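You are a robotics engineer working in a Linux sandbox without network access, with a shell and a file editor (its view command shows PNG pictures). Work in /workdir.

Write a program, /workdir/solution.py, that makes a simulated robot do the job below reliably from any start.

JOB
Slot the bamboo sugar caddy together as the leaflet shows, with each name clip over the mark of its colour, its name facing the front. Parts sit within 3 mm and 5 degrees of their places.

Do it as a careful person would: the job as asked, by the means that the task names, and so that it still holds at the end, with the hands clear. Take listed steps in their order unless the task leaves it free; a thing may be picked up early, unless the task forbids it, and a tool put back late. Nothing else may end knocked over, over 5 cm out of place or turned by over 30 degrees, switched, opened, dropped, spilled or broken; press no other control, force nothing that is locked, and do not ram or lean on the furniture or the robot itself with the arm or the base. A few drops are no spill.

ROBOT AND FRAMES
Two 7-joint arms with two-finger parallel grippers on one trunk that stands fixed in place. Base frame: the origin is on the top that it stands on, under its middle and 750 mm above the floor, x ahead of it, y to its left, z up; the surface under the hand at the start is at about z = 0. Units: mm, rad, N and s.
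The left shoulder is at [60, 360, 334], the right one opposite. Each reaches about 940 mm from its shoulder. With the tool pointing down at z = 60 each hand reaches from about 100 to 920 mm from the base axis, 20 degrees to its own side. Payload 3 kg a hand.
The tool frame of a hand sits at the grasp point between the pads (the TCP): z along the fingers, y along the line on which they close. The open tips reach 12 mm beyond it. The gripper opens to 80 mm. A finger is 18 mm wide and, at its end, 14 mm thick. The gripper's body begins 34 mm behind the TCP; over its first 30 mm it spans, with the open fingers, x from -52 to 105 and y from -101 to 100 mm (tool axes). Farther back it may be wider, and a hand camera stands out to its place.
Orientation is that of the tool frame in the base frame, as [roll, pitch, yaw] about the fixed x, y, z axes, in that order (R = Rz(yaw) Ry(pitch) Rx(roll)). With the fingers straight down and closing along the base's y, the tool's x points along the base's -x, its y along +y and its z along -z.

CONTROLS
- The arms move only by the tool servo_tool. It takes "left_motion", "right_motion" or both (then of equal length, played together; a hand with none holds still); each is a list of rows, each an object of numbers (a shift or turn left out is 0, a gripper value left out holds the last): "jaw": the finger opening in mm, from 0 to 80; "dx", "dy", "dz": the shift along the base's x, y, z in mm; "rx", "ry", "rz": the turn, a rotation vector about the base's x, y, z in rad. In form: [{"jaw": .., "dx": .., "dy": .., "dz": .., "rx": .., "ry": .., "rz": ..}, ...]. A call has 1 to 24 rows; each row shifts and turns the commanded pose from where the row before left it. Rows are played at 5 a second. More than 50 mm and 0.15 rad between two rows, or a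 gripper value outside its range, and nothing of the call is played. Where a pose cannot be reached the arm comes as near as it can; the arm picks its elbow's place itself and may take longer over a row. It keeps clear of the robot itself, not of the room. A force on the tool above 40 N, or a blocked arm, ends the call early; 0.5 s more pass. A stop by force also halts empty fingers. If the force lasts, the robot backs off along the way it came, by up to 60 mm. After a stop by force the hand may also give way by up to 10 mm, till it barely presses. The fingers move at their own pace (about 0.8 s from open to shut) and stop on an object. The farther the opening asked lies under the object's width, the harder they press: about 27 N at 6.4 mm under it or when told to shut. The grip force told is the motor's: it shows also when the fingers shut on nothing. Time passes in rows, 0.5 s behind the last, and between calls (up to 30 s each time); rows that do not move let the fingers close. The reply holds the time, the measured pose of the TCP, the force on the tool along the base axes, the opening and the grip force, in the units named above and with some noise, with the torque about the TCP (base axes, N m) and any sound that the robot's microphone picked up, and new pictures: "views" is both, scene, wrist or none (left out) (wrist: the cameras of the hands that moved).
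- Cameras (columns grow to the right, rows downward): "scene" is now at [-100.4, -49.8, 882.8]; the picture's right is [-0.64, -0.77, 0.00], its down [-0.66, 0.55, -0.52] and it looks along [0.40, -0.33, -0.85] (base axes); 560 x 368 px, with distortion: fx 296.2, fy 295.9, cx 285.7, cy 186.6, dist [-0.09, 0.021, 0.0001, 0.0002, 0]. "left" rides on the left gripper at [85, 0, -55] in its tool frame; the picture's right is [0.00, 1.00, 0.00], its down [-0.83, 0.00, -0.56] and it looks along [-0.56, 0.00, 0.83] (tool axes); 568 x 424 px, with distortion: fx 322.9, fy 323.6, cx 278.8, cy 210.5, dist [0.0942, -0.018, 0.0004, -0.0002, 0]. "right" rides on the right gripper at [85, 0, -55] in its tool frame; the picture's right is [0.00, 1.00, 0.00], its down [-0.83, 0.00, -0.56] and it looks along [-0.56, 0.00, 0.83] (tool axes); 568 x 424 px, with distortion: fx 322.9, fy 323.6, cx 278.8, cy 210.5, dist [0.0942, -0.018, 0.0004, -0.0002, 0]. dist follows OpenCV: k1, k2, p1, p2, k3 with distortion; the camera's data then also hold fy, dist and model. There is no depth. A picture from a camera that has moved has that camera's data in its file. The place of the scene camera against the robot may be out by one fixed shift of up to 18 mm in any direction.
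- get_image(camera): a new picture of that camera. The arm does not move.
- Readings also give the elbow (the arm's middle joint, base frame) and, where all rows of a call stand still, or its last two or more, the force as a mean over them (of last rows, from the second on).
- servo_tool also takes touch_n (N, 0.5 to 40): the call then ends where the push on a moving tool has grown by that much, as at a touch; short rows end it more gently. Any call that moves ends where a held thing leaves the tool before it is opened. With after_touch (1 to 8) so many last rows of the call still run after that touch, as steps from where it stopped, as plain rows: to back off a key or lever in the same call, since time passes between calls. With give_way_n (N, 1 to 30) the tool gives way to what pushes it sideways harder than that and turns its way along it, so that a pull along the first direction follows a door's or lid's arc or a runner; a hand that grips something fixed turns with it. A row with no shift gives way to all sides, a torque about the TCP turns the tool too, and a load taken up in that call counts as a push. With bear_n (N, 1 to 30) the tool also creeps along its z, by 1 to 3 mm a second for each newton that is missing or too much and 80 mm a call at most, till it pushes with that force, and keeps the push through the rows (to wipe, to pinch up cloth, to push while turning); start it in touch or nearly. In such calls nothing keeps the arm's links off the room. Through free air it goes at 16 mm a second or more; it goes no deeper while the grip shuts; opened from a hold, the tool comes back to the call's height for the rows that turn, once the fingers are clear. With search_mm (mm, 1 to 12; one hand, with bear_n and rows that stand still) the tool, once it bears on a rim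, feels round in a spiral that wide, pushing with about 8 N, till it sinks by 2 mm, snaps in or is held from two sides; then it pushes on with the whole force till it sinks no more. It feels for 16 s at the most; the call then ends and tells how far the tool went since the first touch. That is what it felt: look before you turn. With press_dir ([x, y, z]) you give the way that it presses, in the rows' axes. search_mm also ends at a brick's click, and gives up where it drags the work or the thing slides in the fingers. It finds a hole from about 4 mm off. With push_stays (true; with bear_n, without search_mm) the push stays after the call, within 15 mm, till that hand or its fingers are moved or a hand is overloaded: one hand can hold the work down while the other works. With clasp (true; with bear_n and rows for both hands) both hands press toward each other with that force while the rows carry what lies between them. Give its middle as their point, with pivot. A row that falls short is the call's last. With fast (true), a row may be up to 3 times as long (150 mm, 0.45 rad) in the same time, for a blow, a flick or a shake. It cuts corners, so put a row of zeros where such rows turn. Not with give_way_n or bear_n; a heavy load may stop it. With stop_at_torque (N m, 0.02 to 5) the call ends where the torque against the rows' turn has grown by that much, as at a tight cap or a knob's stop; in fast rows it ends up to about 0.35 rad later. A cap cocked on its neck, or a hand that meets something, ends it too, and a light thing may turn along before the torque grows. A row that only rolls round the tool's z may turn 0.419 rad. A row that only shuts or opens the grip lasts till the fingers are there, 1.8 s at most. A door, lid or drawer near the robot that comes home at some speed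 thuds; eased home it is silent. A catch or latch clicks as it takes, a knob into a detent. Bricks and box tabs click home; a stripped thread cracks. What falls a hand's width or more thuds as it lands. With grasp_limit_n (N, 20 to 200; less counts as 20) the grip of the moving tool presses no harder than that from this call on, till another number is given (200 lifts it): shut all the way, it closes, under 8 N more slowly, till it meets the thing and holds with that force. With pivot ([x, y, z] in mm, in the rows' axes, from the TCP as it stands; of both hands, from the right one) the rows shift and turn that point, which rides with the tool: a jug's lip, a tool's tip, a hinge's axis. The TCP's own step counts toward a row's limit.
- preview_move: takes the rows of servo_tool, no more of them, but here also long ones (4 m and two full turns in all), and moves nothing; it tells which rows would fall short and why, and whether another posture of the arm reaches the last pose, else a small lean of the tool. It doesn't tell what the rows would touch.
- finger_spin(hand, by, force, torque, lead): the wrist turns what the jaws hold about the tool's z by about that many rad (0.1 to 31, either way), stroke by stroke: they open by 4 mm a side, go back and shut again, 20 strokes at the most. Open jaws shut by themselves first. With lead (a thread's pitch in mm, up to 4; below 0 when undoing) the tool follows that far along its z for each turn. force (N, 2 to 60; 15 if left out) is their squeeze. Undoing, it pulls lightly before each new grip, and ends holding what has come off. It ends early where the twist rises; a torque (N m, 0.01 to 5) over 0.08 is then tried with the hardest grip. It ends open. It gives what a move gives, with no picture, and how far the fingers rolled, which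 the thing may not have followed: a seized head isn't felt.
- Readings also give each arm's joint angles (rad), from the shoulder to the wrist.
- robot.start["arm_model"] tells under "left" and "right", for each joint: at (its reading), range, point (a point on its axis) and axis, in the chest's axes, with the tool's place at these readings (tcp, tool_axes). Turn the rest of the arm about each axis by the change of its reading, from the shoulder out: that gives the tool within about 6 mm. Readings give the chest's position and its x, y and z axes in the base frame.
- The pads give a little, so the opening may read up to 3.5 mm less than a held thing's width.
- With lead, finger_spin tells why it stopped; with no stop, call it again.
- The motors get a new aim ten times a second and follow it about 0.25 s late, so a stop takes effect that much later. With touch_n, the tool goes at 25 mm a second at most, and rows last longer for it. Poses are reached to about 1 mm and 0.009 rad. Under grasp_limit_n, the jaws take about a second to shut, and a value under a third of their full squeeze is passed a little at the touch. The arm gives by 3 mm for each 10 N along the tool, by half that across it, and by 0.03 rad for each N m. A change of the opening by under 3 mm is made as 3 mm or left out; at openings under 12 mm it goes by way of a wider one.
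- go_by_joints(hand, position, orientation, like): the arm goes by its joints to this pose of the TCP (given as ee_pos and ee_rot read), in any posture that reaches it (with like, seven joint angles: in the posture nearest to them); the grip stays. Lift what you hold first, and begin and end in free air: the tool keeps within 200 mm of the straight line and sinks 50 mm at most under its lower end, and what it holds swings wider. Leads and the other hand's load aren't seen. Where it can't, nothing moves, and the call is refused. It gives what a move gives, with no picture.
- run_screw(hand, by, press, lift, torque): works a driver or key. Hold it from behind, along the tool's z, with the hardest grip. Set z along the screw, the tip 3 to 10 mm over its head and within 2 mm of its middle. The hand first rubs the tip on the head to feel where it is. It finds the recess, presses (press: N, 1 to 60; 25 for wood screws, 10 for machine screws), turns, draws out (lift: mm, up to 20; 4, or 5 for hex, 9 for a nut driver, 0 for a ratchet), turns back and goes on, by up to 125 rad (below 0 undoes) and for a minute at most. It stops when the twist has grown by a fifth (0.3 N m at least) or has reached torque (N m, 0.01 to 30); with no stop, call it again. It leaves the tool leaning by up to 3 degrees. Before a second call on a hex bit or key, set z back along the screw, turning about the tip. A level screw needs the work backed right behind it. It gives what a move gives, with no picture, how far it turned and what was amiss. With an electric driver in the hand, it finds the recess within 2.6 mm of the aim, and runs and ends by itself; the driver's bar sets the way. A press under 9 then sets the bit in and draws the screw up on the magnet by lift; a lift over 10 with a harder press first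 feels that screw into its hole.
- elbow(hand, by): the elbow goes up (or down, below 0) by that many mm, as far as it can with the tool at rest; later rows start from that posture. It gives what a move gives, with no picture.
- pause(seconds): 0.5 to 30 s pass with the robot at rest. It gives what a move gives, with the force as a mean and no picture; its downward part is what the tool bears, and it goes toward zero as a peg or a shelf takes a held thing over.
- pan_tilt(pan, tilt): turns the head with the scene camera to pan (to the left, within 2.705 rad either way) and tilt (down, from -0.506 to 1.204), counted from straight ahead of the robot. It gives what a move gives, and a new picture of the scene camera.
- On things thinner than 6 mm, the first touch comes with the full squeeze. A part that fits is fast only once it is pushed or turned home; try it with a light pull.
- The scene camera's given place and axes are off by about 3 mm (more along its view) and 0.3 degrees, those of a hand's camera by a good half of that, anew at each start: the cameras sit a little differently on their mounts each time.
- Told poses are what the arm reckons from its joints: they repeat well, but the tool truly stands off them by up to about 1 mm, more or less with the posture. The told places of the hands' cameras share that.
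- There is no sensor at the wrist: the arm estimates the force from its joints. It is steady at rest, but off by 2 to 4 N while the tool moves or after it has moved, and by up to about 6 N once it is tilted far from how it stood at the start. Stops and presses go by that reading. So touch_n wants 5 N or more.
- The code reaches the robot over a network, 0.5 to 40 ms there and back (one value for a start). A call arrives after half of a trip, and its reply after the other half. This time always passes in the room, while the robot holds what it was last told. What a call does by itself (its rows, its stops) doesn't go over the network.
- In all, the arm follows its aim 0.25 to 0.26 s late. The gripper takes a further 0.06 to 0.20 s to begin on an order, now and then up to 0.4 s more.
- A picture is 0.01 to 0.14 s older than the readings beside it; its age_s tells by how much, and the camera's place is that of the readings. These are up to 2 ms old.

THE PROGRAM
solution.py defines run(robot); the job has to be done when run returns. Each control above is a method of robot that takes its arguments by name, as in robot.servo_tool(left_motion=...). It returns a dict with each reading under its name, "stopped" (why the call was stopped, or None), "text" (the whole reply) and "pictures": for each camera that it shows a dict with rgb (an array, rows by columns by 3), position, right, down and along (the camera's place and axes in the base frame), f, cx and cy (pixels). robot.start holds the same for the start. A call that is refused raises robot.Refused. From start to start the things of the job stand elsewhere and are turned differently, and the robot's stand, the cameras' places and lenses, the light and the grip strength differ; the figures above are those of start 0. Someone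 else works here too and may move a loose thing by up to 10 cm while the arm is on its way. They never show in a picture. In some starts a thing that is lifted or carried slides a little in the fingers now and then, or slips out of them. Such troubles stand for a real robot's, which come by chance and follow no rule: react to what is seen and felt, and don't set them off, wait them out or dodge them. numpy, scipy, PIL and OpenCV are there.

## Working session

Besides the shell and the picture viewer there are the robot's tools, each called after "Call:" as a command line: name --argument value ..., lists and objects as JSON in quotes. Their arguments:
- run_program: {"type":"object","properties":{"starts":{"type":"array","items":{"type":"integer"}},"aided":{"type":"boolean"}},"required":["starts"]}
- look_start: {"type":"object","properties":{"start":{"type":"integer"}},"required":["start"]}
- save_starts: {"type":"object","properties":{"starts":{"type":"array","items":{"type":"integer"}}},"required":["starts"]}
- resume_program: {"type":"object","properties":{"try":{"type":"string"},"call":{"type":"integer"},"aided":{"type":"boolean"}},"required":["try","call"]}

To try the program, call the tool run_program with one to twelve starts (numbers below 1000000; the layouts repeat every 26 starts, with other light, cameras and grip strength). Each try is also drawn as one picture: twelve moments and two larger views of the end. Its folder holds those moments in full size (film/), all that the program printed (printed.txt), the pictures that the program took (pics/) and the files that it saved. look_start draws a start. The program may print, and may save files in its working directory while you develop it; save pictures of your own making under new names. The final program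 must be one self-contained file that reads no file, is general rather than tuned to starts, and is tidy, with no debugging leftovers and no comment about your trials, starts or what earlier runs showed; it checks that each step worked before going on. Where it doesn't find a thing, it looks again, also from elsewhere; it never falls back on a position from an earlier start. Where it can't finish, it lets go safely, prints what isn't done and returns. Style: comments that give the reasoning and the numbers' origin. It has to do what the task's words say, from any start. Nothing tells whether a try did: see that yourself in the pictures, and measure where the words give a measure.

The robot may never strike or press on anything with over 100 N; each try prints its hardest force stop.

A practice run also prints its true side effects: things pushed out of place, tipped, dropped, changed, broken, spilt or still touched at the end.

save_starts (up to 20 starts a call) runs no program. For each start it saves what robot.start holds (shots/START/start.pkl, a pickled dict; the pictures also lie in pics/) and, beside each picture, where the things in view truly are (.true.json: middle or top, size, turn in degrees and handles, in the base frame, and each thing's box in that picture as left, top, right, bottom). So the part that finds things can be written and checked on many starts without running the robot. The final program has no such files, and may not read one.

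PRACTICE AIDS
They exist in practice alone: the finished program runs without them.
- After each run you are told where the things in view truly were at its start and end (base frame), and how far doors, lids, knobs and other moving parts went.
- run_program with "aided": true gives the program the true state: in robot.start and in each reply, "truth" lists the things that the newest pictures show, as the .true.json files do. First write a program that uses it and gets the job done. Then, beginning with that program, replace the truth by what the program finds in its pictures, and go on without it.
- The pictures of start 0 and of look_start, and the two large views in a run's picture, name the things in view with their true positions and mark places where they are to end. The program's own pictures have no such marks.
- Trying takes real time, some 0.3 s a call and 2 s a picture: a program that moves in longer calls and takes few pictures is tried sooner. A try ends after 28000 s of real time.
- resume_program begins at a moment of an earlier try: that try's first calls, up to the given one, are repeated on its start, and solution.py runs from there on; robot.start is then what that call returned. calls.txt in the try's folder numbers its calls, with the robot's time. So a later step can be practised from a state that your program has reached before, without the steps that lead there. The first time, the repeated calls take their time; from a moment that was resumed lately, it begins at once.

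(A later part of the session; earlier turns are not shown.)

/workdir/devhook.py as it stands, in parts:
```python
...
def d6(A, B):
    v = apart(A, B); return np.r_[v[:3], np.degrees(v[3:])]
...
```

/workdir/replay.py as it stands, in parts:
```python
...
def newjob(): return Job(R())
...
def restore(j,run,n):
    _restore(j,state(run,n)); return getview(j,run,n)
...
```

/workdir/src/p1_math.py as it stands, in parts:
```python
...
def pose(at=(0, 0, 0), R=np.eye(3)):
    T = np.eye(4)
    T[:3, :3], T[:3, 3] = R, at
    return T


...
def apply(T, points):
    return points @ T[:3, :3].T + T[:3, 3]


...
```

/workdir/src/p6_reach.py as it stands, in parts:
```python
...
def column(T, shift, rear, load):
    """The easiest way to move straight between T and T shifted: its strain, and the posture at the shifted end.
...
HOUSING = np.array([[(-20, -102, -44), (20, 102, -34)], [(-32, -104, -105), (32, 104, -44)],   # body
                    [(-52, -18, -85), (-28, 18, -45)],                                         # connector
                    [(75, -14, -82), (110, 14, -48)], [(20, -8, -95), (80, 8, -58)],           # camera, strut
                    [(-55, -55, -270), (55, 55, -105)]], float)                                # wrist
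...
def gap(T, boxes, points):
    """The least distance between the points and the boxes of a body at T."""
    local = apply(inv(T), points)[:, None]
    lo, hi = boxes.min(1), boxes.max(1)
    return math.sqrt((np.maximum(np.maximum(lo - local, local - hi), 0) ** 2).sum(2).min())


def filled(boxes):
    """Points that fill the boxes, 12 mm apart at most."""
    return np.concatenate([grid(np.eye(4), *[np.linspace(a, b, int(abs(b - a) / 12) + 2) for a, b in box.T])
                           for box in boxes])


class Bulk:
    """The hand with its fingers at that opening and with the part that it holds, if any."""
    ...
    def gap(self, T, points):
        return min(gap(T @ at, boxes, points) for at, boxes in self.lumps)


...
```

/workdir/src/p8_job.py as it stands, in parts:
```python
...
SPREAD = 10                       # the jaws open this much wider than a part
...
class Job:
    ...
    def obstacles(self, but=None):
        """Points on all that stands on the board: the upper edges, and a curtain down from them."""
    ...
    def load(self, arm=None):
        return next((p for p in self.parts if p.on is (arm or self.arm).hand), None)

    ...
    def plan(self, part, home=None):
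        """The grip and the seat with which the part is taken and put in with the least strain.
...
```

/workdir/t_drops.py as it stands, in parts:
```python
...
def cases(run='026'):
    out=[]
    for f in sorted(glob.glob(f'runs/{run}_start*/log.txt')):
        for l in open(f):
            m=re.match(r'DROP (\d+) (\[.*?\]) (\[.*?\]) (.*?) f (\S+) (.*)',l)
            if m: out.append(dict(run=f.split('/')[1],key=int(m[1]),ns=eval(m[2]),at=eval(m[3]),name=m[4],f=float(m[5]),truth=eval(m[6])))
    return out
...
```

```bash
cd /workdir; cat t_drops.py; echo ------; cat t_hunt2.py; echo ------; cat t_fetch.py; echo ------; cat drops.py; echo -----; cat devhook.py; ls /tmp/known.pkl; ls runs | tail -5
```

```text
from replay import *
import re,ast
def cases(run='026'):
    out=[]
    for f in sorted(glob.glob(f'runs/{run}_start*/log.txt')):
        for l in open(f):
            m=re.match(r'DROP (\d+) (\[.*?\]) (\[.*?\]) (.*?) f (\S+) (.*)',l)
            if m: out.append(dict(run=f.split('/')[1],key=int(m[1]),ns=eval(m[2]),at=eval(m[3]),name=m[4],f=float(m[5]),truth=eval(m[6])))
    return out
if __name__=='__main__':
    ims=[]
    for i,c in enumerate(cases()):
        print(i,c['run'][4:],c['name'],c['f'],c['ns'],c['at'],list(c['truth'].values()))
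        j=newjob(); v=restore(j,c['run'],c['ns'][0]); 
        p=np.array(c['truth']['centre'] or [*c['at'],30.]); u=v.project(p)
        im=np.clip(v.rgb*220/np.percentile(v.rgb,98),0,255).astype(np.uint8)
        im=cv2.getRectSubPix(im,(280,200),tuple(map(float,u))).copy(); cv2.circle(im,(140,100),3,(255,0,0),-1); cv2.putText(im,f"{i} {c['name'][:6]}",(3,14),0,0.5,(0,255,0),1)
        ims.append(im)
    show(ims,6)
------
from t_drops import *

def hunt(scene, views, part, middle, v):
    scene.things.append(part); t=time.time(); scene.hunt(views, part, middle, 130 + part.bounds[1,0]); print(f'{time.time()-t:.0f}s', end=' ')
    return scene.share(views, part)
if __name__ == '__main__':
    cs = cases(); sel = [int(a) for a in sys.argv[1:]] or range(len(cs)); ims = []
    known = pickle.load(open('/tmp/known.pkl', 'rb')) if os.path.exists('/tmp/known.pkl') else {}
    for i in sel:
        c = cs[i]; j = newjob(); restore(j, c['run'], c['ns'][0]); views = [getview(j, c['run'], n) for n in c['ns']]
        al = [j.base, j.wall_holder, j.fin_holder, j.rail, j.arm.hand] + j.parts
        for k in range(i):
            if cs[k]['run'] == c['run'] and k in known:
                t = al[cs[k]['key']]; t.on = None; t.at = known[k]; j.scene.things.append(t)
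        part = al[c['key']]; part.on = None
        share = hunt(j.scene, views, part, np.array(c['at']), True)
        ctr = apply(part.T, part.bounds.mean(0)); err = ctr - c['truth']['centre']; tilt = math.degrees(math.acos(part.T[2, 2]))
        print(i, c['name'], f'share {share:.2f} err', err.round(1), f"tilt {tilt:.0f}/{c['truth']['tilt']} yaw {heading(part.T):.0f}/{c['truth']['yaw']}", 'OK' if norm(err) < 4 and abs(tilt - c['truth']['tilt']) < 6 else 'BAD', flush=True)
        if norm(err) < 6: known[i] = part.at
    pickle.dump(known, open('/tmp/known.pkl', 'wb'))
------
from t_drops import *
known = pickle.load(open('/tmp/known.pkl', 'rb')); cs = cases()
for i in [int(a) for a in sys.argv[1:]] or sorted(known):
    c = cs[i]; t0=time.time(); j = newjob(); restore(j, c['run'], c['ns'][0]); t1=time.time()
    al = [j.base, j.wall_holder, j.fin_holder, j.rail, j.arm.hand] + j.parts
    for k in range(i):   # earlier parts count as fitted
        if cs[k]['run'] == c['run']:
            t = al[cs[k]['key']]
            if t.seats: t.on = j.base; t.at = t.seats[0]; j.scene.things.append(t)
    part = al[c['key']]; j.scene.things.append(part)
    part.grip = j.plan(part).grip
    part.on = None; part.at = known[i]; part.last = apply(part.T, part.bounds.mean(0))[:2]
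    msg = f"{i} {c['name']} tilt {c['truth']['tilt']} z {c['truth']['foot_top_z']} n {len(part.makeshifts)}:"
    try:
        t2=time.time(); grip, way, q = j.plan_fetch(part)
        usual = any(grip is g for g in part.grips)
        msg += f" {'usual' if usual else 'odd'} w {grip.width} fuss {grip.fuss:.1f} at {grip.at[:3,3].round()} z {grip.at[:3,2].round(1)} strain {strain(q[None], j.rear)[0]:.1f} {time.time()-t2:.0f}s"
        part.on, part.at, j.arm.width = j.arm.hand, inv(grip.at), grip.width
        if usual: msg += f' plan {j.plan(part).cost:.1f}'
        else:
            t2=time.time(); now = j.shareable(part, grip); gs = [g for g in j.shareable(part, part.grip) if any(g is h for h in now)]
            at, g2, qs = j.plan_meeting(part, j.arm, j.lookout, gs)
            msg += f"\n     {len(gs)} left at {g2.at[:3,3].round()} z {g2.at[:3,2].round(1)} strains {[round(float(strain(q[None], j.rear)[0]),1) for q in qs.values()]}"
            part.on, part.at, j.lookout.width = j.lookout.hand, inv(g2.at), g2.width
            at, g3, qs = j.plan_meeting(part, j.lookout, j.arm, [part.grip])
            msg += f" back strains {[round(float(strain(q[None], j.rear)[0]),1) for q in qs.values()]} {time.time()-t2:.0f}s"
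    except Lost as e: msg += f' LOST {e}'
    print(msg, f'(init {t1-t0:.1f}s)', flush=True)
------
# ---- development only: lets parts fall in mid-carry, and photographs where they come to rest
def _drop(j, part, plan, f):
    arm = j.arm; a, b = arm.q, plan.place
    j.make_way()
    if f > 0.12: arm.swing(a + (b - a) * (f - 0.1))
    T = chain(a + (b - a) * min(f + 0.1, 1))[0]
    T[2, 3] = max(T[2, 3], arm.aim[2, 3] - 5)
    where = part.T[:3, 3].copy()
    arm.move(T, step=25, jaw=arm.width + 6)
    return where
def _work(j):
    rng = np.random.default_rng(int(abs(j.robot.start['right_ee_pos'][0] * 1000 + j.robot.start['left_ee_pos'][1] * 77)) + SEED)
    j.insist(j.survey)
    k = KS[rng.integers(len(KS))]
    plates = [*j.fins, *j.walls, j.sign]
    for part in plates[:k]: j.insist(j.fit_in, part)
    if k == 7: j.insist(j.read_marks)
    for part in (j.fins if k < 3 else plates[k:] if k < 7 else j.clips):
        try:
            plan = j.plan(part)
            if not plan.grip: continue
            j.pick(part, plan)
        except Trouble as e:
            print('skip', part.name, e); j.arm.grip(20); j.arm.move(raised(j.arm.aim, 100)); continue
        f = rng.uniform(0.05, 0.2) if rng.random() < 0.6 else rng.uniform(0.2, 1)
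        at = _drop(j, part, plan, f)
        j.scene.things.remove(part); part.on = None
        j.arm.grip(0); ns = []
        for b in (0, 90, 180, 270):
            try: v = j.look((at[0], at[1], 30), 380 if k < 7 else 300, (65, 73), b + np.array([0, 25, -25])); ns.append(v.n)
            except Trouble: pass
        m = [x for x in j.robot.truth if x['name'].split()[-1] in part.name.split() and (part.name.split()[-1] != 'wall' or x['name'] == part.name)]
        x = min(m, key=lambda x: norm(np.array(x['centre'][:2]) - at[:2])) if m else {}
        L('DROP', _key(part), ns, at[:2].round().tolist(), part.name, f'f {f:.2f}', {q: x.get(q) for q in ('centre', 'tilt', 'yaw', 'foot_top_z')})
Job.work = _work
-----
# ---- development logging
import time, pickle, functools, sys, re, traceback
np.set_printoptions(precision=1, suppress=True, linewidth=200)
_J = [None]; _N = [0]; _LOG = open('log.txt', 'w')
def L(*a):
    print(re.sub(r'(?<=\S) +', ' ', ' '.join(map(str, a))).replace('[ ', '[').replace('-0. ', '0. '), file=_LOG); _LOG.flush()
def d6(A, B):
    v = apart(A, B); return np.r_[v[:3], np.degrees(v[3:])]
def _in(*names):
    f = sys._getframe()
    while f:
        if f.f_code.co_name in names: return True
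        f = f.f_back
def _wrap(cls, name, after, before=None):
    f = getattr(cls, name)
    @functools.wraps(f)
    def g(self, *a, **k):
        t0 = time.process_time(); b = before(self, *a, **k) if before else None
        r = f(self, *a, **k); after(self, r, b, time.process_time() - t0, *a, **k); return r
    setattr(cls, name, g)
class _R:
    def __init__(s, r): s._r = r; s.n = 0; s.t = 0; s.truth = []; s.F = s.M = None
    def __getattr__(s, n):
        f = getattr(s._r, n)
        if n in ('start', 'Refused'): return f
        def g(**k):
            s.n += 1
            try: r = f(**k)
            except s._r.Refused as e:
                L('   REFUSED', n, e); raise
            s.t = r.get('t', s.t)
            if 'right_contact_force' in r: s.F = np.array(r['right_contact_force']); s.M = r['right_moment']
            if r.get('truth'): s.truth = r['truth']
            snd = [l for l in r.get('text', '').split('\n') if 'sound' in l.lower() or 'heard' in l.lower()]
            if snd: L('   SOUND', snd, 'call', s.n)
            if r.get('stopped'): L('   STOP', 'touch' if 'as much as' in r['stopped'] else r['stopped'][:110], 'call', s.n)
            return r
        return g
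def _overlay(v, name):
    sc = _J[0].scene; s = 1.5
    im = cv2.resize(np.clip(v.rgb * 220 / np.percentile(v.rgb, 98), 0, 255).astype(np.uint8), None, fx=s, fy=s, interpolation=cv2.INTER_CUBIC)
    if sc.things:
        for _, E, o in sc.sightings([v], sc.things):
            miss, w = v.misses(E, 3)
            for u, m, ww in zip(v.project(E[:, 0]), miss, w):
                cv2.circle(im, tuple(np.round(((u + .5) * s - .5) * 8).astype(int)), 6, (0, 255, 0) if ww * np.exp(-.5 * m ** 2) > .4 else (255, 0, 0), -1, cv2.LINE_AA, 3)
    cv2.imwrite(f'{name}.jpg', im[..., ::-1])
def _truth(t):
    c = apply(t.T, (t.shape.points.min(0) + t.shape.points.max(0)) / 2)
    m = [x for x in _J[0].robot.truth if x['name'].split()[-1] in t.name.split() and (t.name.split()[-1] not in ('wall', 'holder') or x['name'] == t.name)]
    if not m: return ''
    x = min(m, key=lambda x: norm(x['centre'] - c))
    return f"T {(x['centre'] - c) @ t.T[:3, :3]} tilt {x['tilt']}/{math.degrees(math.asin(t.T[2, 0])):.1f}"
def _key(t):
    j = _J[0]; al = [j.base, j.wall_holder, j.fin_holder, j.rail, j.arm.hand] + j.parts
    return None if t is None else next(i for i, o in enumerate(al) if o is t)
def _view(self, v, b, dt, *a):
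    _N[0] += 1; v.n = _N[0]; j = _J[0]
    v.state = dict(rgb=v.rgb.astype(np.uint8), told=v.told, f=v.f, centre=v.centre, dist=v.dist, side=self.side, call=j.robot.n, rear=j.rear,
                   arms=[(x.hand.T, x.width, x.camera.at, x.aim, x.q) for x in (j.arm, j.lookout)], seats=[p.seats for p in j.parts], 
                   things=[(_key(t), _key(t.on), t.at) for t in j.scene.things], truth=j.robot.truth)
    pickle.dump(v.state, open(f'v{v.n:03d}.pkl', 'wb'))
    L(f' view {v.n} {self.side} call {j.robot.n} t {j.robot.t}')
_wrap(Arm, 'view', _view)
def _move(s, r, b, dt, *Ts, **k):
    T = Ts[-1]
    if s.side == 'right': L('  move', T[:3, 3], k.get('touch', ''), 'err', s.hand.T[:3, 3] - T[:3, 3], np.degrees(apart(T, s.hand.T)[3:]), 'F', s.robot.F, s.robot.M, 'w', s.width)
_wrap(Arm, 'move', _move)
_wrap(Arm, 'swing', lambda s, r, b, dt, q, *a: L('  swing', s.side, s.hand.T[:3, 3], np.round(q, 2).tolist(), 'dq', round(np.abs(q - s.q).max(), 2), 'w', s.width))
_wrap(Arm, 'grip', lambda s, r, b, dt, w: L('  grip', w, s.width, 'F', s.robot.F))
def _fit(s, r, b, dt, views, free, *a, things=None):
    if _in('search', 'track'): return
    for t, at in zip(free, b):
        if t.shape is None:
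            h, c = s.support(views, things or s.things)
            L('   fit', t.name, apart(np.eye(4), t.at) * (1, 1, 1, 1e3, 1e3, 1e3), f'{h / max(c, 1):.2f} of {c}'); continue
        sup = ' '.join(f'{h / max(c, 1):.2f}of{c}' for h, c in (s.support([v], s.riders(t)) for v in (views if len(views) < 3 else views[:1])))
        L('   fit', t.name, d6(at, t.at), sup, *((f'agr {s.agreement(views, t):.2f}', t.T[:3, 3], round(heading(t.T), 1)) if t.on is None else ()), _truth(t))
    for v in views: _overlay(v, f'o{v.n:03d}')
_wrap(Scene, 'fit', _fit, lambda s, views, free, *a, **k: [t.at for t in free])
def _snap(s, r, b, dt, views, t, *a):
    if not _in('search', 'track') and norm(d6(b, t.at)) > 0.05: L('   snap', t.name, d6(b, t.at))
_wrap(Scene, 'snap', _snap, lambda s, views, t, *a, **k: t.at)
_wrap(Scene, 'search', lambda s, r, b, dt, views, t, *a: L('   search', t.name, t.T[:3, 3], round(heading(t.T), 1), round(s.share(views, t), 2), f'{dt:.1f}s'))
def _track(s, r, b, dt, views, t, *a, **k):
    L('   track', t.name, d6(b, t.at), f'{r:.2f}', [round(float(s.share([v], t)), 2) for v in views], _truth(t), f'off {min(norm(apply(t.at, t.rim) - apply(st, t.rim), axis=1).max() for st in t.seats):.1f}' if t.on is _J[0].base else '')
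    for v in views: _overlay(v, f'o{v.n:03d}')
_wrap(Scene, 'track', _track, lambda s, views, t, *a, **k: t.at)
for _n in ('shunt', 'rearrange', 'let_go', 'seek', 'inspect', 'refind', 'put_back'): _wrap(Job, _n, lambda *a, **k: None, (lambda n: lambda s, *a: L('== ' + n, *[x for x in a if isinstance(x, float)]))(_n))
_wrap(Job, 'plan', lambda s, p, b, dt, part, *a: L('== plan none', part.name) if p.grip is None else L('== plan', part.name, f'cost {p.cost:.1f} fuss {p.grip.fuss:.1f} short {p.short}', p.grip.at[:3, 3], 'lean', round(math.degrees(math.asin(p.grip.at[2, 0]))), f'w {p.grip.width} {dt:.1f}s'))
_wrap(Job, 'read_marks', lambda s, r, b, dt: L('   clips', [(round(heading(c.at)), int(c.seats[0][1, 3])) for c in s.clips]))
_wrap(Job, 'patch', lambda s, r, b, dt, *a: L('   patch', np.median(r, 0), round(float(np.subtract(*np.percentile(r.min(1) / r.max(1), (92, 25)))), 2)))
_wrap(Job, 'enter', lambda s, r, b, dt, *a: L('  ENTER', r))
_wrap(Job, '__init__', lambda s, r, b, dt, robot: _J.__setitem__(0, s))
_wrap(Trouble, '__init__', lambda s, r, b, dt, *a: L('  TROUBLE', *a))
def _restore(j, s):
    al = [j.base, j.wall_holder, j.fin_holder, j.rail, j.arm.hand] + j.parts; j.scene.things = []
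    for k, on, at in s['things']:
        t = al[k]; t.on = None if on is None else al[on]; t.at = at; j.scene.things.append(t)
    for x, (T, w, cam, aim, q) in zip((j.arm, j.lookout), s['arms']): x.hand.at, x.width, x.camera.at, x.aim, x.q = T, w, cam, aim, q
    for p, seats in zip(j.parts, s['seats']): p.seats = seats
    j.rear = s['rear']
_run = run
def run(robot):
    try: _run(_R(robot))
    finally:
        j = _J[0]; print('calls', j.robot.n, 't', j.robot.t, 'cpu', round(time.process_time()))
/tmp/known.pkl
026_start33
026_start34
026_start35
026_start36
026_start79
```

```bash
cd /workdir; cat replay.py; python3 t_drops.py; python3 -c "
import pickle; print(sorted(pickle.load(open('/tmp/known.pkl','rb'))))"
```

```text
import sys,time,json,glob,pickle,os
exec(''.join(open(f).read() for f in sorted(glob.glob('/workdir/src/p*.py'))))
_h=open('/workdir/devhook.py').read(); exec(_h[_h.index('def _restore'):_h.index('_run = run')])
np.set_printoptions(precision=2,suppress=True,linewidth=170)
class R: start=pickle.load(open('/workdir/shots/0/start.pkl','rb'))
def newjob(): return Job(R())
def state(run,n): return pickle.load(open(f'/workdir/runs/{run}/v{n:03d}.pkl','rb'))
def getview(j,run,n):
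    s=state(run,n); T=s['told']
    pic=dict(right=T[:3,0],down=T[:3,1],along=T[:3,2],position=T[:3,3],f=s['f'][0],fy=s['f'][1],cx=s['centre'][0],cy=s['centre'][1],dist=s['dist'],rgb=s['rgb'])
    fing=[[(FINGER,a[0]@flat(0,0,0,d)@flat(0,a[1]/2-0.7)) for d in(0,180)] for a in s['arms']]
    v=View(pic,j.arm.camera,fing[0]) if s['side']=='right' else View(pic,j.lookout.camera,fing[0]+fing[1]+[(HAND,s['arms'][0][0])])
    v.n=n; v.state=s
    return v
def restore(j,run,n):
    _restore(j,state(run,n)); return getview(j,run,n)
def d6(A,B):
    v=apart(A,B); return np.r_[v[:3],np.degrees(v[3:])]
def draw(j,v,s=1.5):
    im=cv2.resize(np.clip(v.rgb*220/np.percentile(v.rgb,98),0,255).astype(np.uint8),None,fx=s,fy=s,interpolation=cv2.INTER_CUBIC)
    for _,E,o in j.scene.sightings([v],j.scene.things):
        miss,w=v.misses(E,3)
        for u,m,ww in zip(v.project(E[:,0]),miss,w): cv2.circle(im,tuple(np.round(((u+.5)*s-.5)*8).astype(int)),6,(0,255,0) if ww*np.exp(-.5*m**2)>.4 else (255,0,0),-1,cv2.LINE_AA,3)
    return im
def show(ims,cols=2):
    while len(ims)%cols: ims.append(ims[0]*0)
    cv2.imwrite('/workdir/pics/m.png',np.vstack([np.hstack(ims[i:i+cols]) for i in range(0,len(ims),cols)])[...,::-1])
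0 start27 high cross wall 0.37 [40, 41, 42, 43] [257.0, -273.0] [[215.0, -262.0, 69.0], 34, 75.0, [26.0, 111.0]]
1 start27 middle cross wall 0.18 [47, 48, 49, 50] [321.0, -200.0] [[335.0, -219.0, 29.0], 90, 85.0, [26.0, 31.0]]
2 start27 low cross wall 0.96 [54, 55, 56, 57] [426.0, -429.0] [[416.0, -444.0, 99.0], 0, 91.0, [74.0, 124.0]]
3 start27 header sign 0.13 [61, 62, 63, 64] [391.0, -188.0] [[387.0, -200.0, 53.0], 0, 85.0, [26.0, 80.0]]
4 start28 high cross wall 0.73 [40, 41, 42, 43] [292.0, -399.0] [[458.0, -383.0, 75.0], 103, -4.0, [30.0, 119.0]]
5 start28 middle cross wall 0.4 [47, 48, 49, 50] [380.0, -308.0] [[360.0, -295.0, 53.0], 97, 36.0, [25.0, 82.0]]
6 start28 low cross wall 0.18 [54, 55, 56, 57] [505.0, -249.0] [[578.0, -202.0, 12.0], 98, 149.0, [-22.0, 46.0]]
7 start30 high cross wall 0.76 [40, 41, 42, 43] [284.0, -337.0] [[321.0, -359.0, 72.0], 19, 1.0, [24.0, 120.0]]
8 start30 middle cross wall 0.05 [47, 48, 49, 50] [378.0, -166.0] [[378.0, -166.0, 51.0], 0, 90.0, [13.0, 88.0]]
9 start30 low cross wall 0.19 [54, 55, 56, 57] [532.0, -198.0] [[502.0, -196.0, 29.0], 90, 89.0, [26.0, 31.0]]
10 start31 fin 1 0.3 [10, 11, 12, 13] [390.0, -615.0] [[400.0, -605.0, 64.0], 0, 179.0, [8.0, 119.0]]
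11 start31 fin 2 0.85 [17, 18, 19, 20] [386.0, -532.0] [[371.0, -549.0, 27.0], 90, 160.0, [24.0, 29.0]]
12 start31 fin 3 0.57 [24, 25, 26, 27] [383.0, -675.0] [[383.0, -732.0, 29.0], 90, 178.0, [26.0, 31.0]]
13 start32 high cross wall 0.17 [40, 41, 42, 43] [262.0, -219.0] [[289.0, -203.0, 54.0], 59, 90.0, [26.0, 82.0]]
14 start32 middle cross wall 0.14 [47, 48, 49, 50] [335.0, -202.0] [[351.0, -146.0, 64.0], 0, 84.0, [26.0, 101.0]]
15 start32 low cross wall 0.06 [54, 55, 56, 57] [482.0, -190.0] [[481.0, -189.0, 38.0], 0, 90.0, [13.0, 63.0]]
16 start33 fin 1 0.12 [10, 11, 12, 13] [356.0, -706.0] [[357.0, -739.0, 67.0], 39, -179.0, [22.0, 113.0]]
17 start33 fin 3 0.1 [19, 20, 21, 22] [361.0, -836.0] [[361.0, -801.0, 78.0], 22, -176.0, [26.0, 131.0]]
18 start34 name clip 0.9 [81, 82, 83, 84] [461.0, -453.0] [[401.0, -461.0, 30.0], 90, 94.0, [24.0, 36.0]]
19 start34 name clip 0.66 [88, 89, 90, 91] [482.0, -538.0] [[485.0, -547.0, 14.0], 90, 109.0, [8.0, 20.0]]
20 start34 name clip 0.16 [95, 96, 97, 98] [522.0, -532.0] [[485.0, -550.0, 14.0], 90, 107.0, [8.0, 20.0]]
21 start34 name clip 0.21 [102, 103, 104, 105] [516.0, -603.0] [[492.0, -593.0, 14.0], 90, 75.0, [8.0, 20.0]]
22 start35 high cross wall 0.96 [45, 46, 47] [259.0, -422.0] [[264.0, -441.0, 126.0], 96, -22.0, [88.0, 165.0]]
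23 start35 middle cross wall 0.41 [51, 52, 53, 54] [351.0, -280.0] [[346.0, -294.0, 55.0], 90, 11.0, [26.0, 85.0]]
24 start35 low cross wall 0.39 [58, 59, 60, 61] [478.0, -283.0] [[451.0, -286.0, 29.0], 90, 94.0, [26.0, 31.0]]
25 start35 header sign 0.58 [65, 66, 67, 68] [325.0, -362.0] [[337.0, -387.0, 39.0], 71, 0.0, [23.0, 55.0]]
26 start36 name clip 0.27 [81, 82, 83, 84] [465.0, -569.0] [[433.0, -555.0, 23.0], 180, 88.0, [8.0, 37.0]]
27 start36 name clip 0.06 [88, 89, 90, 91] [478.0, -518.0] [[447.0, -509.0, 14.0], 90, 98.0, [8.0, 20.0]]
28 start36 name clip 0.47 [95, 96, 97, 98] [450.0, -490.0] [[451.0, -508.0, 14.0], 90, 89.0, [8.0, 20.0]]
29 start36 name clip 0.12 [102, 103, 104, 105] [476.0, -378.0] [[415.0, -336.0, 23.0], 180, 107.0, [8.0, 37.0]]
30 start79 high cross wall 0.12 [40, 41, 42, 43] [237.0, -185.0] [[237.0, -190.0, 76.0], 0, 85.0, [26.0, 126.0]]
31 start79 low cross wall 0.39 [49, 50, 51, 52] [469.0, -264.0] [[464.0, -288.0, 51.0], 0, 92.0, [26.0, 76.0]]
32 start79 header sign 0.15 [56, 57, 58, 59] [389.0, -199.0] [[357.0, -208.0, 29.0], 90, 82.0, [26.0, 31.0]]
[0, 1, 2, 3, 4, 5, 7, 9, 10, 11, 12, 13, 16, 17, 19]
```

```bash
cd /workdir; timeout 570 python3 t_hunt2.py 22 23 24 25 30 31 32 14 15 8 6
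```

```text
14s 22 high cross wall share 0.82 err [-0.7 -0.3  0.3] tilt 96/96 yaw -22/-22.0 OK
17s 23 middle cross wall share 0.79 err [-0.4 -0.  -0.1] tilt 90/90 yaw -169/11.0 OK
19s 24 low cross wall share 0.85 err [-0.7  0.2 -0.5] tilt 91/90 yaw -86/94.0 OK
24s 25 header sign share 0.54 err [-119.6  254.6  -24.6] tilt 68/71 yaw 90/0.0 BAD
23s 30 high cross wall share 0.66 err [-1.1  0.6 -0. ] tilt 0/0 yaw -95/85.0 OK
16s 31 low cross wall share 0.77 err [-0.   0.7  0.1] tilt 1/0 yaw -88/92.0 OK
22s 32 header sign share 0.68 err [-0.3  1.1 -1.4] tilt 89/90 yaw 82/82.0 OK
18s 14 middle cross wall share 0.72 err [ 0.9 -0.2 -0.6] tilt 0/0 yaw 84/84.0 OK
16s 15 low cross wall share 0.87 err [ 1.1  0.1 -0.4] tilt 0/0 yaw -90/90.0 OK
21s 8 middle cross wall share 0.65 err [ 0.2 -0.4 -0.6] tilt 0/0 yaw -90/90.0 OK
25s 6 low cross wall share 0.50 err [ -23.3 -124.7   16.5] tilt 106/98 yaw 13/149.0 BAD
```

```bash
cd /workdir; cat > t_why.py <<'EOF'
from t_drops import *
known = pickle.load(open('/tmp/known.pkl', 'rb')); cs = cases()
def setup(i):
    c = cs[i]; j = newjob(); restore(j, c['run'], c['ns'][0])
    al = [j.base, j.wall_holder, j.fin_holder, j.rail, j.arm.hand] + j.parts
    for k in range(i):
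        if cs[k]['run'] == c['run']:
            t = al[cs[k]['key']]
            if t.seats: t.on = j.base; t.at = t.seats[0]; j.scene.things.append(t)
    part = al[c['key']]; j.scene.things.append(part)
    part.grip = j.plan(part).grip
    part.on = None; part.at = known[i]; part.last = apply(part.T, part.bounds.mean(0))[:2]
    return j, part, c
if __name__ == '__main__':
  for i in [int(a) for a in sys.argv[1:]]:
    self, part, c = setup(i)
    others, points = self.obstacles(but=part), self.obstacles()
    top, floor = points[:, 2].max(), apply(part.T, part.shape.points)[:, 2].min()
    others, points = (p[norm(p[:, :2] - part.last, axis=1) < 350] for p in (others, points))
    print(i, c['name'], c['truth'], 'floor', round(floor,1), 'holder-rel', d6(part.holder.T, part.T))
    rows=[]
    for grip in part.grips + part.makeshifts:
        tool, hand = part.T @ grip.at, Bulk(min(grip.width + SPREAD, 80))
        if tool[2,2] > -0.2 or gap(grip.at, HOUSING, part.shape.points) < 6: continue
        way = np.array([0, 0, 1]) - tool[2, 1] * tool[:3, 1] - 0.2 * tool[:3, 2]; way /= norm(way)
        above = pose(45 * way) @ tool
        m = (apply(tool, filled(HOUSING))[:, 2].min() - 30, apply(tool, hand.points)[:, 2].min() - floor + 1, gap(tool, HOUSING, others) - 4, hand.gap(tool, others) - 0.5, hand.gap(above, points) - 3)
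        rows.append((sum(np.minimum(m,0)), grip, m, tool, above))
    rows.sort(key=lambda r: -r[0])
    for s, grip, m, tool, above in rows[:6]:
        load = apply(inv(grip.at), part.rim)
        cols = [round(float(column(T, (0, 0, top + 25 - floor), self.rear, load)[0]),1) for T in (above, tool)]
        print('   w', grip.width, 'fuss', round(grip.fuss,1), grip.at[:3,3].round(), 'toolz', tool[:3,2].round(2), np.round(m,1), cols)
EOF
python3 t_why.py 1 9 11 13 16 17
```

```text
1 middle cross wall {'centre': [335.0, -219.0, 29.0], 'tilt': 90, 'yaw': 85.0, 'foot_top_z': [26.0, 31.0]} floor 25.8 holder-rel [-50.91 -41.55  20.72  72.29  65.05  64.75]
   w 75 fuss 12.3 [29. 12. 38.] toolz [-0.01  0.   -1.  ] [44.1  3.5  3.2 -0.5  3.2] [2.6, 7.4]
   w 75 fuss 12.3 [29. 12. 38.] toolz [-0.01  0.   -1.  ] [44.1  3.5  3.2 -0.5  3.2] [2.6, 33.6]
   w 75 fuss 12.3 [-29.  12.  38.] toolz [-0.01  0.   -1.  ] [44.   3.5  3.1 -0.5  4.6] [6.4, 9.1]
   w 75 fuss 15.0 [87. 12. 38.] toolz [-0.01  0.   -1.  ] [44.1  3.6  3.3 -0.5  3.3] [0.1, 0.1]
   w 75 fuss 15.0 [87. 12. 38.] toolz [-0.01  0.   -1.  ] [44.1  3.6  3.3 -0.5  3.3] [3.0, 15.1]
   w 75 fuss 16.3 [104.  12.  38.] toolz [-0.01  0.   -1.  ] [44.1  3.6  3.3 -0.5  3.3] [0.0, 0.0]
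9 low cross wall {'centre': [502.0, -196.0, 29.0], 'tilt': 90, 'yaw': 89.0, 'foot_top_z': [26.0, 31.0]} floor 25.0 holder-rel [115.12 -29.11  19.55 -69.75 -68.83  68.74]
   w 50 fuss 12.3 [ 29. -12.  25.] toolz [ 0. -0. -1.] [43.4  3.5  2.3 -0.5  2.4] [0.0, 0.0]
   w 50 fuss 12.3 [ 29. -12.  25.] toolz [ 0. -0. -1.] [43.4  3.5  2.3 -0.5  2.4] [2.0, 1.1]
   w 50 fuss 12.3 [-29. -12.  25.] toolz [ 0. -0. -1.] [43.5  3.6  2.4 -0.5  2.4] [0.0, 0.0]
   w 50 fuss 12.3 [-29. -12.  25.] toolz [ 0. -0. -1.] [43.5  3.6  2.4 -0.5  2.4] [0.1, 0.1]
   w 50 fuss 15.0 [ 87. -12.  25.] toolz [ 0. -0. -1.] [43.3  3.5  2.3 -0.5  2.3] [0.0, 0.0]
   w 50 fuss 15.0 [ 87. -12.  25.] toolz [ 0. -0. -1.] [43.3  3.5  2.3 -0.5  2.3] [1.6, 0.9]
11 fin 2 {'centre': [371.0, -549.0, 27.0], 'tilt': 90, 'yaw': 160.0, 'foot_top_z': [24.0, 29.0]} floor 21.3 holder-rel [  8.82 235.53  16.8   86.81 -13.36 -13.6 ]
   w 75 fuss 12.0 [ 0. 12. 38.] toolz [-0.01 -0.04 -1.  ] [37.6  3.4 -4.  -0.5 -3. ] [0.2, 0.2]
   w 75 fuss 12.0 [ 0. 12. 38.] toolz [-0.01 -0.04 -1.  ] [37.6  3.4 -4.  -0.5 -3. ] [0.2, 0.2]
   w 75 fuss 12.4 [ 1. 12. 38.] toolz [-0.17  0.02 -0.98] [33.9  2.1 -4.  -0.5 -3. ] [0.0, 0.0]
   w 75 fuss 12.4 [-1. 12. 38.] toolz [ 0.15 -0.1  -0.98] [33.7  2.1 -4.  -0.5 -3. ] [8.3, 6.1]
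   w 75 fuss 12.4 [-1. 12. 38.] toolz [ 0.15 -0.1  -0.98] [33.7  2.1 -4.  -0.5 -3. ] [13.0, 6.9]
   w 75 fuss 12.4 [ 1. 12. 38.] toolz [-0.17  0.02 -0.98] [33.9  2.1 -4.  -0.5 -3. ] [0.0, 0.0]
13 high cross wall {'centre': [289.0, -203.0, 54.0], 'tilt': 59, 'yaw': 90.0, 'foot_top_z': [26.0, 82.0]} floor 27.4 holder-rel [-119.66  -12.7    21.36  -47.42   47.4   -80.59]
   w 50.0 fuss 21.0 [ -2. -15.  75.] toolz [ 0.35 -0.71 -0.62] [ 5.9  9.5  2.8 -0.2 30.3] [0.4, 0.5]
   w 50.0 fuss 21.0 [  2. -15.  75.] toolz [ 0.34  0.71 -0.62] [ 5.9  9.5 -4.  -0.5  6.3] [28.1, 13.6]
   w 5.0 fuss 21.4 [-87.   0.  97.] toolz [-0.87 -0.   -0.49] [-25.8 -22.2  -4.   -0.5  -3. ] [0.1, 0.1]
   w 5.0 fuss 21.4 [-87.   0.  97.] toolz [-0.87 -0.   -0.49] [-25.8 -22.2  -4.   -0.5  -3. ] [0.1, 0.1]
   w 5.0 fuss 15.5 [-72.   0.  97.] toolz [-0.87 -0.   -0.49] [-25.8 -22.2  -4.   -0.5  -3. ] [0.1, 0.1]
   w 5.0 fuss 15.5 [-72.   0.  97.] toolz [-0.87 -0.   -0.49] [-25.8 -22.2  -4.   -0.5  -3. ] [0.1, 0.1]
16 fin 1 {'centre': [357.0, -739.0, 67.0], 'tilt': 39, 'yaw': -179.0, 'foot_top_z': [22.0, 113.0]} floor 22.3 holder-rel [-0.36 60.   24.5  39.41  0.26 -0.85]
   w 5.0 fuss 13.9 [-87.   0.  92.] toolz [ 0.85  0.34 -0.39] [ 4.8 13.5  8.8 -0.5  2.2] [0.7, 0.8]
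   w 5.0 fuss 13.9 [-87.   0.  92.] toolz [ 0.85  0.34 -0.39] [ 4.8 13.5  8.8 -0.5  2.2] [0.7, 0.8]
   w 5.0 fuss 0.0 [ 0.  0. 67.] toolz [-0.02  0.63 -0.77] [16.  24.7 -4.  -0.5  4.8] [0.0, 0.1]
   w 5.0 fuss 0.0 [ 0.  0. 67.] toolz [-0.02  0.63 -0.77] [16.  24.7 -4.  -0.5  4.8] [0.3, 0.3]
   w 5.0 fuss 0.2 [ 0.  0. 67.] toolz [-0.16  0.62 -0.76] [13.5 22.2 -4.  -0.5  3.8] [0.0, 0.0]
   w 5.0 fuss 0.2 [ 0.  0. 67.] toolz [ 0.12  0.63 -0.77] [14.  22.7 -4.  -0.5  1.4] [0.3, 0.3]
17 fin 3 {'centre': [361.0, -801.0, 78.0], 'tilt': 22, 'yaw': -176.0, 'foot_top_z': [26.0, 131.0]} floor 25.8 holder-rel [  2.52 -47.08  29.11 -22.2   -0.51   1.74]
   w 5.0 fuss 0.0 [ 0.  0. 67.] toolz [ 0.03 -0.38 -0.93] [62.  55.   8.7 -0.5 19. ] [0.4, 0.4]
   w 5.0 fuss 0.0 [ 0.  0. 67.] toolz [ 0.03 -0.38 -0.93] [62.  55.  12.4 -0.5 19. ] [2.4, 1.9]
   w 5.0 fuss 0.2 [ 0.  0. 67.] toolz [-0.11 -0.38 -0.92] [59.2 54.  17.8 -0.5 18.1] [0.5, 0.5]
   w 5.0 fuss 0.2 [ 0.  0. 67.] toolz [ 0.17 -0.36 -0.92] [59.1 53.9  3.  -0.5 17.8] [2.9, 3.4]
   w 5.0 fuss 0.2 [ 0.  0. 67.] toolz [-0.11 -0.38 -0.92] [59.2 54.  17.8 -0.5 18.1] [2.2, 1.8]
   w 5.0 fuss 0.6 [ 0.  0. 67.] toolz [-0.25 -0.38 -0.89] [55.8 53.1 16.4 -0.5 17. ] [0.4, 0.5]
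```

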